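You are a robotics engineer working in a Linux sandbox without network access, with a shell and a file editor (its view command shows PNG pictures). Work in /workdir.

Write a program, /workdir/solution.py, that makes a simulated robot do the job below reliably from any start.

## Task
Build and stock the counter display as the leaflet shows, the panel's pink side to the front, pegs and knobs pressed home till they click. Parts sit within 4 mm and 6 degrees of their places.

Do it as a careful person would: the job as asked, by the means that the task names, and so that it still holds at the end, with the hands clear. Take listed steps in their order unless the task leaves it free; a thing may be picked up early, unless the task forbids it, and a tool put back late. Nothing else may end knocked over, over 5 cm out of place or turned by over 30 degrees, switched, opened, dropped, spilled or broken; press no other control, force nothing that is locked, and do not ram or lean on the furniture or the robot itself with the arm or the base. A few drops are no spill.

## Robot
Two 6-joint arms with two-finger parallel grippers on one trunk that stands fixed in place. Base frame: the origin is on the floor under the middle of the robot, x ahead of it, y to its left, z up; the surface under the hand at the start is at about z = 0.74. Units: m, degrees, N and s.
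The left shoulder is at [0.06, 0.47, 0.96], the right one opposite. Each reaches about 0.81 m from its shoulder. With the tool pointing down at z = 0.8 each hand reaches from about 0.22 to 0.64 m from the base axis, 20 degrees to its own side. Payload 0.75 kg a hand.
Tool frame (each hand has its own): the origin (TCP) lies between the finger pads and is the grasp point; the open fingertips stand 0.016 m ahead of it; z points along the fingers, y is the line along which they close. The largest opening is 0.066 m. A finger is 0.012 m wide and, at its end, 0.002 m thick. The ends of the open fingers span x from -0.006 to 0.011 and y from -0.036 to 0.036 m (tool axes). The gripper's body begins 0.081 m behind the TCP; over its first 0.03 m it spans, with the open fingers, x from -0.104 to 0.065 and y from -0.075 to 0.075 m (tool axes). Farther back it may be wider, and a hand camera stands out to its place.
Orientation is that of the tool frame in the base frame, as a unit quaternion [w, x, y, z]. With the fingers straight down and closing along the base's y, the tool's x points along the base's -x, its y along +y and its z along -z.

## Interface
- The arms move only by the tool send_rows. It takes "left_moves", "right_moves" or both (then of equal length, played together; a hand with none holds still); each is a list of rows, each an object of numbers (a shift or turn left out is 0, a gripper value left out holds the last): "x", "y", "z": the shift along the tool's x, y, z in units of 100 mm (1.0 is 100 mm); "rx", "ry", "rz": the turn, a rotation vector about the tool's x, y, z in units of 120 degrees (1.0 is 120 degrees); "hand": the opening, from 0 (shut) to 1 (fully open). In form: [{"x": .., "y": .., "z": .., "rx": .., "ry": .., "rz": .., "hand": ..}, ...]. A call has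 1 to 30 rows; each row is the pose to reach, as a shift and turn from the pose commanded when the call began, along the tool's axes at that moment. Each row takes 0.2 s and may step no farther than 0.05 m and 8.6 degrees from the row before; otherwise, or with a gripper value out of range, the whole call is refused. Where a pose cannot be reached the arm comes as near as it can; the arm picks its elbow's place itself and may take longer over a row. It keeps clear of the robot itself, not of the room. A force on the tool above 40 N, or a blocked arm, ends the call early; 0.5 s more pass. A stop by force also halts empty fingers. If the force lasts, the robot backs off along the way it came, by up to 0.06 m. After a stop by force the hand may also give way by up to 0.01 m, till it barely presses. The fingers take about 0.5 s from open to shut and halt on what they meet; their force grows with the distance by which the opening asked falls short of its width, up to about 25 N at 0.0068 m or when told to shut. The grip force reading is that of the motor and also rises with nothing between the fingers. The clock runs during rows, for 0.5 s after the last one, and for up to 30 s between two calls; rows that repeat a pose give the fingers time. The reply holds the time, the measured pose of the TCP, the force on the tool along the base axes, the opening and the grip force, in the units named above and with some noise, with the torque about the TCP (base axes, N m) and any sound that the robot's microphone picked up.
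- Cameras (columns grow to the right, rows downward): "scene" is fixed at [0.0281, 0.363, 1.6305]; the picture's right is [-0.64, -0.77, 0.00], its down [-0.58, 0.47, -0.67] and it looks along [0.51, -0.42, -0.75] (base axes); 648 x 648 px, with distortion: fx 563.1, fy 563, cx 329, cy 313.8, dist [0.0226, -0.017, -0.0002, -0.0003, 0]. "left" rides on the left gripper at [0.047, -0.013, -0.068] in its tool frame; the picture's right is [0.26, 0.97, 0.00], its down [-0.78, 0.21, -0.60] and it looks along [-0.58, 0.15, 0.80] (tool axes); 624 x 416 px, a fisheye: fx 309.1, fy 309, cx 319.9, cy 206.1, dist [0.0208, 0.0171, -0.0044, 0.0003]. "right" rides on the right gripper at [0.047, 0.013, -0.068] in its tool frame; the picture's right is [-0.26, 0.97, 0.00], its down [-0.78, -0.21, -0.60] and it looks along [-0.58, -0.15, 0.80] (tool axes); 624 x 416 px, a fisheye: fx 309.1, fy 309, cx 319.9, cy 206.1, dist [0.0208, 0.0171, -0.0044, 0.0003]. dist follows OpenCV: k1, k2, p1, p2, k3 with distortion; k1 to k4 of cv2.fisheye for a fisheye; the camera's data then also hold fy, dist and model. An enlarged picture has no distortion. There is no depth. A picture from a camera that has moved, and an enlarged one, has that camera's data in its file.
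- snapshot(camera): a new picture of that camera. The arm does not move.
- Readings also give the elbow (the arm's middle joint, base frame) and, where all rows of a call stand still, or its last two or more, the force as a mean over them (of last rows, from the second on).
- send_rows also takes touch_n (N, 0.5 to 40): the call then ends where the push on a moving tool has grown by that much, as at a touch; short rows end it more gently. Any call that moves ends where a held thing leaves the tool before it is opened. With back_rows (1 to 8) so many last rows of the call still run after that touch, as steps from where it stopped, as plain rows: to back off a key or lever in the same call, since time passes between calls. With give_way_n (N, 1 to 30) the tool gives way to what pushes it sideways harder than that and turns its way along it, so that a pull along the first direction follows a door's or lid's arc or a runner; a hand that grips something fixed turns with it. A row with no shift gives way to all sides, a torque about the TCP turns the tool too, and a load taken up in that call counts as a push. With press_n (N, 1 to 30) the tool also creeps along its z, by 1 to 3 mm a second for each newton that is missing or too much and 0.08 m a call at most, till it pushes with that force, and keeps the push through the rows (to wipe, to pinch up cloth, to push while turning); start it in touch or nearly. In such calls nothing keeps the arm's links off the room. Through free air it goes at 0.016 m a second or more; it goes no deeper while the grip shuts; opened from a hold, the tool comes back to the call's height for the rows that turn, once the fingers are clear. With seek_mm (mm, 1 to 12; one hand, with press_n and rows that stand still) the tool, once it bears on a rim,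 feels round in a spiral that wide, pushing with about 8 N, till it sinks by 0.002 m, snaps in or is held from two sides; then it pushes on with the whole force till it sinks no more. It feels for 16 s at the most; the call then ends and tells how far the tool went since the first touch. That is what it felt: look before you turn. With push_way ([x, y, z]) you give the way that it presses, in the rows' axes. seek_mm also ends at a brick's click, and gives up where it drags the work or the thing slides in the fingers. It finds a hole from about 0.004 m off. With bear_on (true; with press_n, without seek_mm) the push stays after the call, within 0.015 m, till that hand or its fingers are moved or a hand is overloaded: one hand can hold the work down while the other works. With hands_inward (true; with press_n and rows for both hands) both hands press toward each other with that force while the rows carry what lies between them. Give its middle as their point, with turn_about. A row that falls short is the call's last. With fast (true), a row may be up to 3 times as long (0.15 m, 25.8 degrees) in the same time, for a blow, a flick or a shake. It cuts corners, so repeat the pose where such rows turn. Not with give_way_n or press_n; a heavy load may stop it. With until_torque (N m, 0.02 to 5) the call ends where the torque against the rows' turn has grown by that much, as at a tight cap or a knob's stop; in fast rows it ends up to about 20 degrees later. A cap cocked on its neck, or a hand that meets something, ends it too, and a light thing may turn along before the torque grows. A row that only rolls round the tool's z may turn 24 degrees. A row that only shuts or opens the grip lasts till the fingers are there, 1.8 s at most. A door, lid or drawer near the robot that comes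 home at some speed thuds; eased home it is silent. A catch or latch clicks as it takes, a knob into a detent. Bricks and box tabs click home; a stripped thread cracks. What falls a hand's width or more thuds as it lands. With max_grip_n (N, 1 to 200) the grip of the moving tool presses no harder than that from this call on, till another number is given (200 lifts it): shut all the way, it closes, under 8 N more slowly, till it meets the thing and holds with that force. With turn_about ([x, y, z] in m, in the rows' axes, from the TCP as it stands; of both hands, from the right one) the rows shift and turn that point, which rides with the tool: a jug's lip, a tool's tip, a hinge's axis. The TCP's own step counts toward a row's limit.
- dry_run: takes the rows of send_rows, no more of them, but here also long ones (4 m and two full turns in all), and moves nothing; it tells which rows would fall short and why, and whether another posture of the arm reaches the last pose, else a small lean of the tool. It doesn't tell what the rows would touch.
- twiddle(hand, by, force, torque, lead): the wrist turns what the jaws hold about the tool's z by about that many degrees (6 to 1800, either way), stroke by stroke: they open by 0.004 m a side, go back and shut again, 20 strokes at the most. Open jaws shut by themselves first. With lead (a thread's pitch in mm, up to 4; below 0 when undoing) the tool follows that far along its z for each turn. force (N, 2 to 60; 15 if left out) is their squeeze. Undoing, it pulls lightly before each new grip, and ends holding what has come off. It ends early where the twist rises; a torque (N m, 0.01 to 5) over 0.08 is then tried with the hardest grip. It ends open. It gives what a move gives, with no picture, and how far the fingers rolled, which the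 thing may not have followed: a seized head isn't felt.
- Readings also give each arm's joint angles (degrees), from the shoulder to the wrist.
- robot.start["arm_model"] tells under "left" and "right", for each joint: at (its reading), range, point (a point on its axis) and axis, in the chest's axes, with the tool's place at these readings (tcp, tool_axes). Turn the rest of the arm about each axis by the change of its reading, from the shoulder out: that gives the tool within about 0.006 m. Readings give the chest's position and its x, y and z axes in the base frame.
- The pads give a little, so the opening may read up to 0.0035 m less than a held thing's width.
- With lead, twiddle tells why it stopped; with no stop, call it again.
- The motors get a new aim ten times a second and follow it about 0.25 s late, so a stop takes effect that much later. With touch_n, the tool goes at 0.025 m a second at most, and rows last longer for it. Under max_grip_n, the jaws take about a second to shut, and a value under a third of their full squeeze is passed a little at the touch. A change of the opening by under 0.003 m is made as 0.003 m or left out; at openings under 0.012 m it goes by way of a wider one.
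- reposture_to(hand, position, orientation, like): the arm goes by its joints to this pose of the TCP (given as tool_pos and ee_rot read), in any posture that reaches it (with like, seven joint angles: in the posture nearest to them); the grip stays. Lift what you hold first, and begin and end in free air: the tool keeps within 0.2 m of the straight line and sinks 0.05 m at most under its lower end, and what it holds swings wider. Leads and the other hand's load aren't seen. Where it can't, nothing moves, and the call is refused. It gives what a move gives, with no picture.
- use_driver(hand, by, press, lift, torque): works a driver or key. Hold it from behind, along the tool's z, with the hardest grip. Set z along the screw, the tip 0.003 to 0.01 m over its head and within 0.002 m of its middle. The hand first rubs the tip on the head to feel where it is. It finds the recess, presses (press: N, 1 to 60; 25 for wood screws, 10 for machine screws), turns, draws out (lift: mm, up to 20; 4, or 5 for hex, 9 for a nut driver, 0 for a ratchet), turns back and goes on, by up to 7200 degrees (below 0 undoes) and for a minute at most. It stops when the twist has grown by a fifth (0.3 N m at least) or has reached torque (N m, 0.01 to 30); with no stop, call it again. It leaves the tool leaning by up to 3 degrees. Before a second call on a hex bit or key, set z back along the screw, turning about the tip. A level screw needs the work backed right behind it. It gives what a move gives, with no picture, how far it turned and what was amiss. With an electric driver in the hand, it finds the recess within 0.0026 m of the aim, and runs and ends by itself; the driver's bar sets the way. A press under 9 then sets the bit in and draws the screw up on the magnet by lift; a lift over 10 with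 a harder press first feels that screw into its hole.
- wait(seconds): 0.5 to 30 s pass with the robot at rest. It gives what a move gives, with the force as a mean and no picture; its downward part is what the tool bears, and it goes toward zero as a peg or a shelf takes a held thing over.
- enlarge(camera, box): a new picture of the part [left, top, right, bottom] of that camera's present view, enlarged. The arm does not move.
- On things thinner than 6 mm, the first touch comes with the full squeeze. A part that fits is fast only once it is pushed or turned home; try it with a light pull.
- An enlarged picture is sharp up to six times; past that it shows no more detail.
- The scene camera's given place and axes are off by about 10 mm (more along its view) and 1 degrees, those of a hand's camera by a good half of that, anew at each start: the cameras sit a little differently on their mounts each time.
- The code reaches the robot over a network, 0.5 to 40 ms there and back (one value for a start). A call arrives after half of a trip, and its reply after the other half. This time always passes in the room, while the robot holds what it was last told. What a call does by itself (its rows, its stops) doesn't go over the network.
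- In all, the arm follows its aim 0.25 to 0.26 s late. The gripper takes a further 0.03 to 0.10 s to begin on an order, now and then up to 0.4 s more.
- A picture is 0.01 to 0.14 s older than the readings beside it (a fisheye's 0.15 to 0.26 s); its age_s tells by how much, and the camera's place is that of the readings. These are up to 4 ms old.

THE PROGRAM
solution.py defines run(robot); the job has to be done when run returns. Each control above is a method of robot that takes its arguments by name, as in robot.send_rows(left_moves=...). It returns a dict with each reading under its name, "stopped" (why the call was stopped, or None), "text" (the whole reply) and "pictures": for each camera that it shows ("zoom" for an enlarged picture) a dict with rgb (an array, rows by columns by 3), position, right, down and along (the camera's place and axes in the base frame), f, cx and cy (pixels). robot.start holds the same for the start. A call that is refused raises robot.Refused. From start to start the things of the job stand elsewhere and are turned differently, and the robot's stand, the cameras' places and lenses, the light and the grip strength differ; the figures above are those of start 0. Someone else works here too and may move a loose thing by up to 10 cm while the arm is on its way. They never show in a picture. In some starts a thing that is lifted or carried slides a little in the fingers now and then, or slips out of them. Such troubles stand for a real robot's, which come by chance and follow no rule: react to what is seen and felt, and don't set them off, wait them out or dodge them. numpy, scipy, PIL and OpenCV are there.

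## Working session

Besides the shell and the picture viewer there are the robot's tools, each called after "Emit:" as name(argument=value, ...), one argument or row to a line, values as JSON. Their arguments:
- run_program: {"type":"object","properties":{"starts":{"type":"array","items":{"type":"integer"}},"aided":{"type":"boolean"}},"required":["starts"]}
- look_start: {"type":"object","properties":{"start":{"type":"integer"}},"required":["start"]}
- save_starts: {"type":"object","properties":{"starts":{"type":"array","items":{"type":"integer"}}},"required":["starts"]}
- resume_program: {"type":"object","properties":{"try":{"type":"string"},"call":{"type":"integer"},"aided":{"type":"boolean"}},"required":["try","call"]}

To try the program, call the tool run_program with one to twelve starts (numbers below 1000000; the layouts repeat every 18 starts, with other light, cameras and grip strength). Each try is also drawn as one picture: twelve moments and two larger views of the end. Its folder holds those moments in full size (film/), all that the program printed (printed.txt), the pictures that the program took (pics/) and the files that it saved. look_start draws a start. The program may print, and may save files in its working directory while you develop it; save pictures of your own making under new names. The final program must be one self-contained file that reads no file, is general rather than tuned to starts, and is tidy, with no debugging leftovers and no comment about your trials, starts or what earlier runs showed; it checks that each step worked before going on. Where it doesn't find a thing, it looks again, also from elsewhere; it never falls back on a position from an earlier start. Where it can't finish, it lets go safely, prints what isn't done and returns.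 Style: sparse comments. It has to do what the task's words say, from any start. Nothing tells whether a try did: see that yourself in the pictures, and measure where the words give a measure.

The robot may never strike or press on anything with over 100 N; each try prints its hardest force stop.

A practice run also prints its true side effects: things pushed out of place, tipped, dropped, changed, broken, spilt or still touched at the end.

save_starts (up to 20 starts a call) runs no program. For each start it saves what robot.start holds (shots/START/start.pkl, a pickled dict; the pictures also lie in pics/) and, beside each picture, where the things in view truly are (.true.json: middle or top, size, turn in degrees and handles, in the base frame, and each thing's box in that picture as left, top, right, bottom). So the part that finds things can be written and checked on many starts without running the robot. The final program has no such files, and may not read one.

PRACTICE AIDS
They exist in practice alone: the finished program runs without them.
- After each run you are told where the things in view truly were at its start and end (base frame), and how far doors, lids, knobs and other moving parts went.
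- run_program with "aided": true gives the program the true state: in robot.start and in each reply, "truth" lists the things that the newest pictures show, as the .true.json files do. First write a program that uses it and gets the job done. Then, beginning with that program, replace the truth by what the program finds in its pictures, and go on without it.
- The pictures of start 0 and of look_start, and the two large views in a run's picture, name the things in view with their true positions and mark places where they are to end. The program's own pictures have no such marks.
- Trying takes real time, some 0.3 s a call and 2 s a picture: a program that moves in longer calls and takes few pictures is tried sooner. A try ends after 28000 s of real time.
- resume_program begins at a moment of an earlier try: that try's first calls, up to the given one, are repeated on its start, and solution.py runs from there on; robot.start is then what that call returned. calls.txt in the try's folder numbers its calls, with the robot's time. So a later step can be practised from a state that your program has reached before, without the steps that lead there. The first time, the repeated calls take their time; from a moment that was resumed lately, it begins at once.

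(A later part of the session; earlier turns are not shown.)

```bash
cd /workdir; cat src/09_handling.py src/10_base.py
```

```text
# ---------------------------------------------------------------- handling

TIP = np.array([0.0037, 0, 0.016])  # the middle between the fingertips, in the tool frame
STAND_OFF = 0.045


def pinches(points, closings, ways):
    """Tool poses with the fingertips at the points, closing along the given lines and pointing the given ways."""
    poses = frame(points, ways, closings)
    return np.concatenate([poses, poses @ turn(np.pi * Z)]) @ pose(-TIP)


def leaning(azimuths, tilts):
    return heading(azimuths) * np.sin(tilts)[:, None] - Z * np.cos(tilts)[:, None]


def backed(poses, distance):
    return poses @ pose(-distance * Z)


class Lost(Trouble):
    """A part is not where it was thought to be."""

    def __init__(self, body):
        super().__init__(f"the {body.name} is not where it was")
        self.body = body


class Handler(Finder):
    """Takes parts up and sets them down."""

    def fitness(self, arm, stations, width, skip, bonus, most=150, alone=True):
        """Rates sets of tool poses by their reach and room; -inf where any pose of a set is no good."""
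        q, slack = arm.solve(stations)
        smooth = (abs(np.diff(q, axis=1)).max((1, 2), initial=0) < 1.2)
        stretched = np.maximum(75 * DEG - q[..., 2].min(1), 0)
        comfort = 2 * np.minimum(slack.min(1), 0.3) - 2 * stretched ** 2 - 10 * np.maximum(stretched - 42 * DEG, 0)
        score = np.where((slack.min(1) > 0.02) & smooth, bonus + comfort, -np.inf)
        rated = np.full(len(score), -np.inf)
        order = np.argsort(-score)[:np.isfinite(score).sum()]
        for some in np.array_split(order, np.arange(most, len(order), most))[:8]:
            if len(some):
                room = self.clearance(arm, q[some].reshape(-1, 6), width, None, skip, alone).reshape(len(some), -1).min(1)
                rated[some] = np.where(room > 0.0015, score[some] - 0.004 / np.clip(room, 1e-4, 0.02), -np.inf)
            if np.isfinite(rated).sum() > most / 3:
                break
        return rated

    def pick_stations(self, body, grasps, lift):
        tools = body.pose @ grasps
        return np.stack([backed(tools, STAND_OFF), backed(tools, STAND_OFF / 2), tools, shifted(tools, lift)], -3)

    def place_stations(self, tools, hover):
        return np.stack([shifted(tools, hover), tools, backed(tools, STAND_OFF / 2), backed(tools, STAND_OFF)], -3)

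    def choose(self, body, grasps, bonus, opening, lift, targets=None, hover=None, held=None):
        """The arm and grasp (with its number) that suit both where a part is and one of the poses it may be given."""
        best, held = (-np.inf, None, None, None), grasps if held is None else held
        for arm in (arm for arm in self.arms if not arm.load):
            score, hand = bonus, arm.hand_beads(opening)[::3]
            for poses, beads, room in ((held, arm.palm, 0.005), (backed(grasps, STAND_OFF), hand, 0.012)):
                gaps = body.shape.distance(apply(poses, beads[:, :3])) - beads[:, 3]
                score = np.where(gaps.min(1) > room, score, -np.inf)
            if targets is not None:
                stations = self.place_stations(targets[:, None] @ held, hover)
                q, slack = arm.solve(self.pick_stations(body, grasps, lift))
                swing = abs(arm.solve(stations[:, :, 0])[0] - q[:, -1])[..., 3:].sum(-1)
                score = self.fitness(arm, stations.reshape(-1, *stations.shape[2:]), opening, [body],
                                     (np.where(slack.min(1) > 0.02, score, -np.inf) - 0.06 * swing).ravel(), 400)
                score = score.reshape(len(targets), -1).max(0)
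            score = self.fitness(arm, self.pick_stations(body, grasps, lift), opening, [body], score)
            best = max(best, (score.max(), arm, grasps[score.argmax()], score.argmax()), key=lambda choice: choice[0])
        if best[1] is None:
            raise Trouble(f"no way to hold the {body.name}")
        print("GRASP", body.name, best[1].side, fmt(apply(best[2], TIP) / MM), "z", fmt(best[2][:3, 2], 2), "x", fmt(best[2][:3, 0], 2), round(best[0], 2))
        return best[1:]

    def make_way(self, arm, goal):
        """Parks the other arm if it stands near where this one is going."""
        other = self.other(arm)
        mine = arm.beads(np.linspace(arm.joints, arm.solve(goal)[0], 4)[1:])[0].reshape(-1, 3)
        if cdist(mine, other.beads(other.joints)[0]).min() < 0.14:
            self.park(other)

    def sight(self, camera, body, point=(0, 0, 0), radius=None, others=(), least=0.5):
        """Looks at a point of a body. Returns whether the body is there."""
        target = apply(body.pose, point)
        shot = self.shoot(camera, None if radius is None else target, radius)
        found = self.study(shot, body, least)
        for other in others:
            self.study(shot, other, least)
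        return found is not None and found[0] >= least

    def approach(self, arm, body, grasp, opening, doubt, radius=None, tolerance=1 * MM):
        """Brings the open fingers round a part, having looked at it from close by."""
        arm.opening = opening
        self.make_way(arm, body.pose @ grasp)
        self.travel(arm, backed(body.pose @ grasp, STAND_OFF), hand=opening)
        body.loosen(doubt)
        if not self.sight(arm.camera, body, apply(grasp, TIP), radius):
            raise Lost(body)
        self.line(arm, backed(body.pose @ grasp, 0.022))
        self.settle(arm, backed(body.pose @ grasp, 0.022), TIP, 1.5 * tolerance, 1.5 * DEG, 3, arm.tool.pose[:3, 2])
        if not self.sight(arm.camera, body, apply(grasp, TIP), radius):
            raise Lost(body)
        self.line(arm, body.pose @ grasp, 0.008)
        self.settle(arm, body.pose @ grasp, TIP, tolerance, 1.0 * DEG, 5)
        print("  > at", body.name, twist(offset(body.pose @ grasp @ pose(TIP), arm.tool.pose @ pose(TIP))), fmt(arm.joints / DEG, 0))

    def clasp(self, arm, body, grasp, thickness, more=0.003, play=2.0, gropes=()):
        """Shuts the fingers on a part, which then rides with the tool. Where they catch on something beside
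        the part, they try again with each of the shifts in `gropes`."""
        for shift in (*gropes, None):
            self.send(arm, [arm.rest(arm.joints) + arm.give(arm.joints, -Z)], 0)
            if shift is None or arm.width < thickness + more:
                break
            print("  > grope", arm.width, shift)
            self.grip(arm, arm.opening)
            self.settle(arm, body.pose @ shifted(grasp, shift), TIP, 0.6 * MM, 1.0 * DEG, 5)
        if not thickness - 0.0042 < arm.width < thickness + more or arm.width < 0.0004:
            self.release(arm)
            raise Trouble(f"the fingers missed the {body.name}")
        body.attach(arm.tool)
        body.local = shifted(body.local, -apply(body.local @ grasp, TIP)[1] * Y)
        body.loosen(variances(np.array([0.5, 0.3, 0.5]) * play, play), arm.tool.pose @ pose(TIP))
        arm.load, arm.held_width = body, min(arm.width, thickness)

    def check_hold(self, arm):
        if arm.width < arm.held_width - 0.0035 or arm.width < 0.0003:
            part, arm.load = arm.load, None
            part.attach(None)
            raise Lost(part)

    def release(self, arm, doubt=variances(1.0, 1.0), opening=None):
        """Opens the fingers and draws them straight back."""
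        body, arm.load = arm.load, None
        if body:
            body.attach(None)
            body.loosen(doubt)
        self.grip(arm, opening or arm.opening)
        self.line(arm, backed(arm.tool.pose, STAND_OFF))

    def best_target(self, arm, targets, hover, bonus=0.0):
        """Of the poses that the load may be given, the one that suits the arm best."""
        stations = self.place_stations(targets @ inv(arm.load.local), hover)
        score = self.fitness(arm, stations, min(arm.opening, arm.width + 0.016), [arm.load], bonus)
        if np.isinf(score.max()):
            raise Trouble(f"no way to set the {arm.load.name} down")
        return targets[score.argmax()]

    def lift(self, arm, height):
        """Raises the load straight up, or leaves it where it is if it sticks."""
        start, name = arm.tool.pose, arm.load.name
        risen = self.line(arm, shifted(start, height * Z), 0.008)
        self.check_hold(arm)
        if not risen or (arm.tool.pose - start)[2, 3] < height - 0.014:
            self.line(arm, start, 0.006)
            self.release(arm)
            raise Trouble(f"the {name} did not come up")

    def set_down(self, arm, target):
        """Lowers the load to a pose on a surface and lets go."""
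        goal = target @ inv(arm.load.local)
        self.make_way(arm, goal)
        self.travel(arm, shifted(goal, 0.04 * Z))
        self.line(arm, shifted(goal, 0.004 * Z))
        self.line(arm, shifted(goal, -0.001 * Z), 0.003, -1.5 * Z)
        self.release(arm, level(1.5, 0, 0.3, 0.5) if arm.load in self.tubs else variances(2, 5))

# ---------------------------------------------------------------- bringing the base within reach

WORK = np.array([0.36, -0.01, -90 * DEG])  # where both arms reach all of the display
DRAG, DRAG_RADIUS = 13.0, 0.094  # the table's friction on the base, and its mean lever
LATTICE = np.array([0.015, 0.015, 7.5 * DEG])
TUB_OPENING, KNOB_OPENING = 0.056, 0.042


def round_grasps(depth, tilts):
    """Grasps across an upright round thing, and a bonus for the upright ones."""
    azimuth, tilt = grid(np.arange(0, 180, 12) * DEG, np.array(tilts) * DEG).T
    grasps = pinches(-depth * Z, heading(azimuth + np.pi / 2), leaning(azimuth, tilt))
    return grasps, np.tile(-0.8 * tilt ** 2, 2)


def base_handles():
    """Pinches on the walls of the wells and sockets: a tool pose in the base's frame, the wall's thickness, a toll."""
    walls = [((u, WELL_V, -7.5), Y, 31, (-36, -20, 0, 20, 36), 0) for u in (-37.5, 37.5)]
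    walls += [((u, -68.5, -7.5), X, 13, (-36, -20, 0, 20, 36), 0) for u in WELLS[::2]]
    walls += [((u, SOCKET_V, -4.5), Y, 15.3, (-18, 18), 4) for u in (-157.4, 157.4)]
    for point, along, width, tilts, toll in walls:
        for tilt in np.array(tilts) * DEG:
            for grasp in pinches((np.array([point]) - along * point[2] * np.sin(tilt) * (0.5 if toll else 1)) * MM,
                                 np.cross(along, Z), along * np.sin(tilt) - Z * np.cos(tilt)):
                yield grasp, width * MM, toll + 3 * (1 - np.cos(tilt))


def base_pose(state):
    return pose(state * [1, 1, 0] + (TABLE + BASE_HEIGHT * MM) * Z, spin(2, state[..., 2]))


def state_of(place):
    return np.r_[place[:2, 3], bearing(place[:3, 0])]


def drag_wrench(move, lever):
    """The force and the torque at a handle, `lever` away from the middle, for a move (x, y, yaw) of the base."""
    scale = DRAG / norm(move * [1, 1, DRAG_RADIUS])[..., None]
    force = scale * move * [1, 1, 0]
    return force, scale * move * [0, 0, DRAG_RADIUS ** 2] - np.cross(lever * [1, 1, 0], force)


@contextlib.contextmanager
def hidden(bodies):
    """Leaves the bodies out of what is known of the room for a while."""
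    for body in bodies:
        body.known = False
    try:
        yield
    finally:
        for body in bodies:
            body.known = True


class Dragger(Handler):
    """Clears the way, and slides and turns the base to where it can be built on."""

    def base_state(self):
        return state_of(self.base.pose)

    def mounted(self):
        return [body for body in self.things if body.rides_on(self.base)]

    def base_lattice(self):
        """The cells, states and room of the free places for the base; the first is where it stands."""
        cells = grid(np.arange(-26, 12), np.arange(-16, 17), np.arange(48))
        cells = cells[np.argsort(cells.any(1), kind="stable")]
        states = self.base_state() + cells * LATTICE
        inside = (abs(states[:, :2] - (0.5, -0.05)) < (0.2, 0.16)).all(1) | (abs(cells[:, :2]) < 2).all(1)
        cells, states = cells[inside], states[inside]
        rim = np.array([(u, v, -30) for u, v in grid(np.linspace(-165, 165, 23), np.linspace(-75, 75, 11))
                        if abs(u) == 165 or abs(v) == 75]) * MM
        flat = grid(MAP_X, MAP_Y, [TABLE + 0.004])[:, None]
        chart = self.gaps(flat, 0.0, [self.base, *self.tubs, *self.knobs, *self.mounted()], floor=-1).reshape(len(MAP_X), -1)
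        room = []
        for some in np.array_split(states, 40):
            at = ((apply(base_pose(some), rim)[..., :2] - (MAP_X[0], MAP_Y[0])) / CELL).astype(np.float32)
            room += list(cv2.remap(chart.astype(np.float32), at[..., 1], at[..., 0], cv2.INTER_LINEAR).min(1))
        free = np.array(room) > min(0.012, room[0] - 0.002)
        return cells[free], states[free], np.array(room)[free]

    def base_way(self, pinch_torque):
        """The cheapest chain of strokes (arm, grasp, wall, states) that brings the base to its place."""
        cells, states, room = self.base_lattice()
        moves = np.array([m for m in grid(*[(-1, 0, 1)] * 3) if m.any()])
        lengths = norm(moves * [1, 1, 0.8]).astype(np.float32)
        index = np.full((60, 60, 48), len(cells))
        index[tuple(cells.T)] = np.arange(len(cells))
        after = np.array([index[tuple(((cells + m) % index.shape).T)] for m in moves])
        options, tolls, torques = [], [], []
        others = [body for body in self.things + self.fixtures if body not in self.mounted()]
        for arm, (grasp, wall, toll) in itertools.product(self.arms, base_handles()):
            hand = arm.hand_beads(wall + 0.013)
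            near = apply(self.base.pose @ np.array([grasp, backed(grasp, STAND_OFF)]), hand[:, :3])
            if arm.load or self.gaps(near, hand[:, 3], others, floor=-1).min() < 0.008:
                continue
            tools = base_pose(states) @ grasp
            fits = (arm.solve(tools)[1] > 0.1) & (apply(tools, arm.palm[-8:, :3])[..., 0].min(1) > PLATFORM_X + 0.01)
            fits[fits] = arm.solve(backed(tools[fits], STAND_OFF))[1] > 0.04
            if fits.any():
                lever = spin(2, states[0, 2] + np.arange(48) * LATTICE[2]) @ grasp[:3, 3]
                torque = abs(drag_wrench(moves[:, None] * LATTICE, lever)[1][..., 2])
                options.append((arm, grasp, wall))
                torques.append(np.where(torque < pinch_torque, 2 * torque, np.inf))
                tolls.append(np.where(fits, 1 + 0.02 / np.clip(room, 0.003, 0.05) + toll, np.inf))
        if not options:
            return None
        tolls, torques = np.array(tolls, np.float32), np.array(torques, np.float32)
        away = norm(np.column_stack([states[:, :2] - WORK[:2], wrap(states[:, 2] - WORK[2])]) / LATTICE)
        barred = np.column_stack([np.where(np.isinf(tolls), tolls, 0), np.full(len(options), np.inf, np.float32)])
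        left = barred + np.r_[np.where(away < 1.8, 8 * away, np.inf), 0].astype(np.float32)
        for _ in range(150):
            before = left.copy()
            for m, length in enumerate(lengths):
                onward = length * (tolls + torques[:, m, cells[:, 2]]) + left[:, after[m]]
                np.minimum(left[:, :-1], onward, out=left[:, :-1])
            np.minimum(left, left.min(0) + barred + 18, out=left)
            if (before == left).all():
                break
        strokes, node = [], 0
        while np.isfinite(left[:, node].min()):
            k = left[:, node].argmin()
            way = [states[node]]
            while True:
                onward = lengths * (tolls[k, node] + torques[k, :, cells[node, 2]]) + left[k, after[:, node]]
                if onward.min() > left[k, node] + 1e-3:
                    break
                way.append(way[-1] + moves[onward.argmin()] * LATTICE)
                node = after[onward.argmin(), node]
            if away[node] < 1.8 and left[:, node].min() > 8 * away[node] - 1e-3:
                goal = np.r_[WORK[:2], way[-1][2] + wrap(WORK[2] - way[-1][2])]
                return strokes + [(*options[k], np.array(way[:max(1, len(way) - 1)] + [goal]))]
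            strokes.append((*options[k], np.array(way)))

    def take_round(self, body, targets, hover=0.04 * Z):
        """Picks up a tub or a knob so that it can be given one of the target poses."""
        tub = body in self.tubs
        opening = TUB_OPENING if tub else KNOB_OPENING
        grasps, bonus = round_grasps(0.018 if tub else 0.004, np.arange(-50, 51, 10))
        grasps = inv(body.pose) @ pose(body.position) @ grasps
        arm, grasp, _ = self.choose(body, grasps, bonus, opening, 0.045 * Z, targets, hover)
        self.approach(arm, body, grasp, opening, level(3, 0) if tub else variances(np.array([2, 2, 2]), 0), 0.04)
        self.clasp(arm, body, grasp, 0.041 if tub else 0.027)
        self.lift(arm, 0.045)
        return arm

    def set_aside(self, body, swept):
        """Moves a loose part to a free place away from the base's way."""
        places = grid(np.arange(0.26, 0.47, 0.02), np.arange(-0.54, 0.39, 0.02), [TABLE + 0.004])
        places = places[(self.gaps(places[:, None], 0.0, [body], most=0.07, floor=-1) > 0.06) & (swept(places) > 0.07)]
        before_pegs = np.array([apply(peg.pose, -0.13 * Z) for peg in self.pegs])
        places = places[np.argsort(norm(places - body.position) + 0.3 * (cdist(places, before_pegs).min(1) < 0.07))[:60:5]]
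        places[:, 2] = body.position[2]
        targets = np.array([pose(place, spin(2, yaw) @ body.pose[:3, :3])
                            for place in places for yaw in np.arange(-60, 61, 30) * DEG])
        arm = self.take_round(body, targets)
        way = norm(targets[:, :3, 3] - body.position)
        self.set_down(arm, self.best_target(arm, targets, 0.04 * Z, -2 * way))

    def choose_with_room(self, part, grasps, bonus, opening, lift, *rest):
        """Chooses a grasp, and first moves loose parts aside if they leave none."""
        with contextlib.suppress(Trouble):
            return self.choose(part, grasps, bonus, opening, lift, *rest)
        loose = [body for body in self.tubs + self.knobs if body.known and not body.parent and body is not part]
        with hidden(loose):
            arm, grasp, _ = self.choose(part, grasps, bonus, opening, lift, *rest)
        centres, radii = arm.beads(arm.solve(self.pick_stations(part, grasp, lift))[0], opening)

        def swept(points):
            return np.min([cdist(points + 0.02 * Z, station) - radii for station in centres], (0, 2))

        for body in loose:
            if swept(body.position[None] - 0.03 * Z)[0] < 0.035:
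                self.set_aside(body, swept)
        return self.choose(part, grasps, bonus, opening, lift, *rest)

    def stroke(self, arm, grasp, wall, states):
        """Pinches a wall of the base and leads the base through the states, as long as it follows."""
        self.approach(arm, self.base, grasp, wall + 0.013, level(2, 1))
        self.clasp(arm, self.base, grasp, wall + 0.002)
        self.base.attach(None)
        arm.load, aimed = None, states[0]
        states[1:-1] = (states[:-2] + 2 * states[1:-1] + states[2:]) / 4
        for leg in np.array_split(states[1:], int(np.ceil((len(states) - 1) / 3))) + [states[-1:]] * 2:
            now = self.base_state()
            now[2] = aimed[2] + wrap(now[2] - aimed[2])
            slid = state_of(inv(base_pose(now)) @ arm.tool.pose @ inv(grasp))
            if abs(slid[2]) > 14 * DEG or arm.width < 0.6 * wall or norm((now - states[-1]) / LATTICE) < 0.4:
                break
            held, way = standing(*slid[:2], 0, slid[2]) @ grasp, np.vstack([now, leg])
            way = np.array([np.interp(np.arange(0, len(leg) + 0.1, 0.5), range(len(way)), column) for column in way.T]).T
            places, aimed = base_pose(way[1:]), leg[-1]
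            wrench = np.hstack(drag_wrench(np.diff(way, axis=0), (places @ held - places)[:, :3, 3])) - [0, 0, 1.5, 0, 0, 0]
            went = self.follow(arm, arm.solve(places @ held)[0], wrench)
            place = base_pose(state_of(arm.tool.pose @ inv(held)))
            self.base.put(place, level(2.5, 7, 0.3, 0.5), about=pose(apply(place @ grasp, TIP)))
            seen = self.sight(arm.camera, self.base)
            print("LEG", went, seen, np.round((self.base_state() - aimed)[:2] / MM), round(wrap(self.base_state() - aimed)[2] / DEG, 1), np.round(slid / [MM, MM, DEG], 1), arm.width, arm.force)
            if not (went and seen):
                break
        self.relax(arm)
        self.release(arm)
        self.base.loosen(level(2, 2))
        if not self.sight(arm.camera, self.base):
            raise Lost(self.base)

    def base_placed(self, leniency=1):
        miss = self.base_state() - WORK
        return norm(miss[:2]) < 0.013 * leniency and abs(wrap(miss[2])) < 4 * DEG * leniency

    def bring_base(self):
        for _ in range(14):
            if self.base_placed():
                return
            strokes = self.base_way(0.4) or self.base_way(0.9)
            if not strokes:
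                break
            places = base_pose(np.vstack([stroke[-1] for stroke in strokes]))

            def swept(points):
                return self.base.shape.distance(apply(inv(places), points)).min(0)

            for body in self.tubs + self.knobs:
                if not body.parent and swept(body.position[None] - 0.01 * Z)[0] < 0.045:
                    self.set_aside(body, swept)
            self.stroke(*strokes[0])
        raise Trouble("the base is not within reach")
```

```bash
cd /workdir; cat src/11_mating.py
```

```text
# ---------------------------------------------------------------- putting one part into another

class Fit:
    """How a part goes home, in mm: its pose there and the way in, both in the first host's frame; the travel
    from the first touch to home, and how much of it shows that the part has entered; the part's leading points."""

    def __init__(self, part, hosts, seat, way, depth, bite, *points, rolls=(0,), spare=0.0, sway=0.0,
                 capture=0.004):
        self.part, self.hosts, self.way = part, hosts, way
        self.seat = pose(seat[:3, 3] * MM, seat[:3, :3])
        self.depth, self.bite, self.points = depth * MM, bite * MM, np.array(points) * MM
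        self.rolls = pose(rotation=spin(2, np.array(rolls) * DEG))  # the turns about its own axis that make no odds
        self.spare = spare  # how far short of home it may be let go, to slide the rest by itself
        self.sway = sway  # how far the first host may rock back when it is touched
        self.capture = capture  # how far aside the part may be and still go in

    def frame(self):
        return self.hosts[0].pose

    @property
    def forward(self):
        return self.frame()[:3, :3] @ self.way

    @property
    def home(self):
        return self.frame() @ self.seat

    def place(self, gap):
        """The part's pose in the room, `gap` short of the first touch."""
        return shifted(self.home, -(self.depth + gap) * self.forward)

    def tool(self, gap):
        return self.place(gap) @ inv(self.part.local)

    def span(self, gap):
        """The poses at which the part may be let go, and the shift from there to `gap` short of the first touch."""
        return self.place(self.spare - self.depth) @ self.rolls, (self.spare - self.depth - gap) * self.forward

    def mouths(self):
        return apply(self.place(0), self.points)

    def gaps(self):
        return (self.mouths() - apply(self.part.pose, self.points)) @ self.forward

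    def aside(self):
        return apply(self.part.pose, self.points) - self.mouths() + np.outer(self.gaps(), self.forward)

    def short(self):
        """How far the part still is from home."""
        return self.gaps().max() + self.depth


class Grooves(Fit):
    """A fit between two posts, in the axes of the base, from the middle between the posts' tops."""

    def frame(self):
        first, second, base = (host.pose for host in self.hosts)
        along = second[:3, 3] - first[:3, 3]
        return frame((first + second)[:3, 3] / 2, base[:3, 2], np.cross(base[:3, 2], along))


class Fitter(Dragger):
    """Guides a held part home under the eyes of both hands."""

    def holder(self, part):
        return next((arm for arm in self.arms if arm.load is part), None)

    def fetch(self, fit, grasps, bonus, opening, thickness, lift, gap, doubt, radius=None, gropes=()):
        """Takes a part up in a way that suits its place, unless it is in a hand already."""
        part, arm = fit.part, self.holder(fit.part)
        if not arm:
            arm, grasp, _ = self.choose_with_room(part, grasps, bonus, opening, lift * Z, *fit.span(gap))
            self.approach(arm, part, grasp, opening, doubt, radius)
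            self.clasp(arm, part, grasp, thickness, gropes=gropes)
            self.lift(arm, lift)
        return arm

    def shake(self, arm, shift, twist):
        """Allows for the load having moved in the fingers."""
        self.check_hold(arm)
        arm.load.loosen(variances(np.array([1, 0.3, 1]) * shift, np.array([0.6, 1, 0.4]) * twist), arm.tool.pose @ pose(TIP))

    def spot(self, shot, body, doubts, about=None):
        """Fits a body to a shot, with more doubt each time that it isn't there. False if the shot belies it."""
        before = self.belief.save()
        for doubt in doubts:
            body.loosen(doubt, about)
            found = self.study(shot, body, 0.55)
            if found is None or found[0] >= 0.55:
                return True
            self.belief.restore(before)
        return False

    def find_in_hand(self, arm, shots):
        """Measures how the load sits in the fingers, in which it may have slid or swung."""
        part, tool, before = arm.load, arm.tool.pose, self.belief.save()
        down = -Z + tool[2, 1] * tool[:3, 1]
        best = (0.0, before)
        for slid, shift, twist in [(0, 1.5, 2), (0, 4, 10)] + [(slid, 5, 6) for slid in np.arange(0.01, 0.06, 0.01)]:
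            part.local = inv(tool) @ shifted(part.pose, slid * down)
            if part.shape.distance(apply(inv(part.local), TIP[None] - 0.008 * Z))[0] < 0.012:
                self.shake(arm, shift, twist)
                good, share = self.review(part, shots, 0.45)
                if share > 0.5 and good * share > 1.04 * best[0]:
                    best = (good * share, self.belief.save())
            self.belief.restore(before)
        self.belief.restore(best[1])
        return best[0] > 0

    def regard(self, arm, fit):
        """Finds the hosts and the load again in whole pictures. Returns whether the load was seen."""
        shot = self.shoot(self.other(arm).camera)
        if not self.spot(shot, self.base, (level(3, 1), level(20, 6))):
            raise Lost(self.base)
        for host in fit.hosts:
            host is self.base or self.study(shot, host)
        seen = self.find_in_hand(arm, [shot, self.shoot(arm.camera)])
        self.report(fit, "regarded")
        return seen

    def present(self, arm, fit, gap, rate, near=0.12, far=0.22, bonus=0.0):
        """Holds the load before its place, and brings the other hand's camera to where it sees both."""
        other = self.other(arm)
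        fit.seat[:3, :3] = (inv(fit.frame()) @ self.best_target(arm, *fit.span(gap), bonus))[:3, :3]
        self.make_way(arm, fit.tool(gap))
        self.travel(arm, fit.tool(gap))
        self.check_hold(arm)
        arm.way_out = fit.tool(gap)
        end = fit.tool(fit.spare - fit.depth)
        ahead = arm.solve(np.array([fit.tool(0), end, backed(end, STAND_OFF)]))[0]
        points = np.vstack([fit.mouths(), apply(fit.part.pose, fit.points)])
        for _ in range(2):
            self.travel(other, self.vantage(other, points, rate, near, far, ahead=ahead))
            if self.regard(arm, fit):
                return
            rate = functools.partial(lambda old, ways: old(ways) + RNG.normal(size=len(ways)), rate)
        raise Trouble(f"the {fit.part.name} is not to be seen in the hand")

    def compare(self, arm, fit, radius=0.03, both=False):
        """Measures the load against its hosts in enlarged pictures of its leading points."""
        cameras = [self.other(arm).camera] + [arm.camera] * both
        fit.hosts[0].loosen(variances(0, fit.sway * np.array([250, 25, 80])), self.base.pose @ pose(SOCKET_V * MM * Y))
        for camera, point in itertools.product(cameras, fit.points):
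            gap = np.clip(fit.gaps().mean(), 0, 0.04)
            shot = self.shoot(camera, apply(fit.place(gap / 2), point), radius + gap / 2)
            seen = [self.study(shot, body, 0.45) for body in (*fit.hosts, fit.part)]
            if camera is cameras[0] and any(found and found[0] < 0.3 for found in seen):
                if not self.regard(arm, fit):
                    raise Trouble(f"the {fit.part.name} is not to be seen in the hand")
                break
        self.report(fit, "seen")

    def report(self, fit, words):
        print("  >", words, fit.part.name, "aside", fmt(fit.aside() / MM), "gaps", fmt(fit.gaps() / MM), "sd", fmt(np.sqrt(np.diag(fit.part.doubt(fit.hosts[0], fit.points[0]))) / MM, 2), "tilt", fmt(offset(fit.place(0), fit.part.pose)[3:] / DEG))

    def enter(self, arm, fit, tolerance, both):
        """Leads the load into the mouth of its place, and tries again where it lands on the rim."""
        for attempt in range(10):
            if fit.gaps().min() < 0.008:
                self.line(arm, shifted(arm.tool.pose, (fit.gaps().min() - 0.012) * fit.forward), 0.008)
            elif fit.gaps().min() > 0.016:
                self.line(arm, fit.tool(0.013), 0.008)
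            self.ease(arm, fit.tool(0.006 + fit.sway * (attempt > 0)))
            self.shake(arm, 0.2, 0.3)
            self.compare(arm, fit, both=both)
            if norm(fit.aside()).max() > 0.008 or fit.gaps().min() < 0.001:
                continue
            for gap in (0.0035, 0.002, 0.003, 0.002):
                self.ease(arm, fit.tool(gap))
                self.report(fit, "eased")
                if norm(fit.aside()).max() < tolerance:
                    break
            self.ease(arm, fit.tool(-min(fit.bite + 0.003 + fit.sway, fit.depth)), 0.0015, learn=0)
            self.report(fit, "pecked")
            self.shake(arm, 0.7, 0.7)
            self.compare(arm, fit)
            if fit.gaps().max() < -fit.bite and norm(fit.aside()).max() < fit.capture:
                return
        raise Trouble(f"the {fit.part.name} does not go in")

    def drive(self, arm, fit, forces, close=1.0 * MM):
        """Slides an entered load home, and pushes harder each time that it stays short."""
        while fit.short() > fit.spare + 0.03:
            before = fit.short()
            self.line(arm, fit.tool(max(before - 0.045, fit.spare + 0.02) - fit.depth), 0.006)
            self.shake(arm, 0.7, 0.7)
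            self.compare(arm, fit, 0.06)
            if fit.short() > before - 0.005:
                break
        spares = np.arange(0, fit.spare + 1e-6, 0.002)
        joints = arm.solve(np.array([fit.tool(spare - fit.depth) for spare in spares]))[0]
        spare = spares[np.argmax(np.r_[self.clearance(arm, joints[:-1], 0.02, alone=True) > 0.005, True])] if fit.spare else 0
        for force in forces:
            self.ease(arm, fit.tool(spare - fit.depth - 0.001), 0.003, force * fit.forward, 0)
            self.report(fit, "pushed")
            self.shake(arm, 0.7, 0.7)
            self.compare(arm, fit, 0.05)
            if fit.short() < spare + close:
                return
        raise Trouble(f"the {fit.part.name} does not go home")

    def lean(self, arm, anchor, force):
        """Pushes with a force from where the joints were anchored."""
        return self.send(arm, [arm.rest(anchor) + arm.give(anchor, force)])

    def clicked(self):
        return any(sound in self.heard for sound in ("snap", "click"))

    def press(self, arm, fit, most, brace=None):
        """Pushes an entered load harder and harder till it clicks; another hand may hold against it."""
        self.heard, start, gone, given = "", arm.tool.pose, 0.0, 0.0
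        anchor, push, hold = brace and brace.joints, 2.0, 2.0
        while push <= most and gone < fit.depth + 0.012 and abs(given) < 0.008:
            self.ease(arm, shifted(start, (gone + 0.0015) * fit.forward), 0.003, push * fit.forward, 0)
            gone = (arm.tool.pose - start)[:3, 3] @ fit.forward
            if brace:
                given = (brace.tool.pose - brace.tool_at(anchor))[:3, 3] @ fit.forward
            print("  > press", push, hold, fmt((arm.tool.pose - start)[:3, 3] / MM), brace and fmt((brace.tool.pose - brace.tool_at(anchor))[:3, 3] / MM), fmt(arm.force, 0), brace and fmt(brace.force, 0), self.peek(fit.hosts[0].name))
            if self.clicked():
                break
            push += 2.5 if given < 0.002 else 0.5
            if brace:
                hold += 2.5 if given > -0.002 else 0.5
                self.lean(brace, anchor, -hold * fit.forward)
        reached = arm.joints
        for share in np.linspace(1, 0, int(push / 5) + 2)[1:]:
            self.lean(arm, reached, share * push * fit.forward)
            if brace:
                self.lean(brace, anchor, -share * hold * fit.forward)
        return self.clicked()

    def seated(self, fit, doubt, arms, leeway=2.5 * MM):
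        """Whether one of the hands' cameras sees a part at its place; if so, it is noted there."""
        carrier = self.base if self.base in fit.hosts else fit.hosts[0]
        for arm in arms:
            fit.part.put(fit.home, doubt, carrier)
            fit.part.loosen(variances(2 * Z, 0), pose(fit.part.position, alignment(Z, fit.forward)))
            shot = self.shoot(arm.camera, fit.part.position, max(0.045, 1.3 * fit.part.shape.radius()))
            seen = [self.study(shot, body) for body in (*fit.hosts, fit.part)][-1]
            print("  > left", fit.part.name, seen, twist(offset(fit.home, fit.part.pose)))
            if seen and seen[0] > 0.55 and abs(fit.short()) < leeway:
                fit.part.put(fit.home, doubt, carrier)
                return True
        return False

    def leave(self, arm, fit, doubt, opening=None, eyes=None):
        """Lets go of a part at its place, and checks that it stays there."""
        arm.way_out = None
        self.relax(arm)
        self.release(arm, opening=opening)
        if not self.seated(fit, doubt, eyes or [self.other(arm), arm]):
            raise Lost(fit.part)
```

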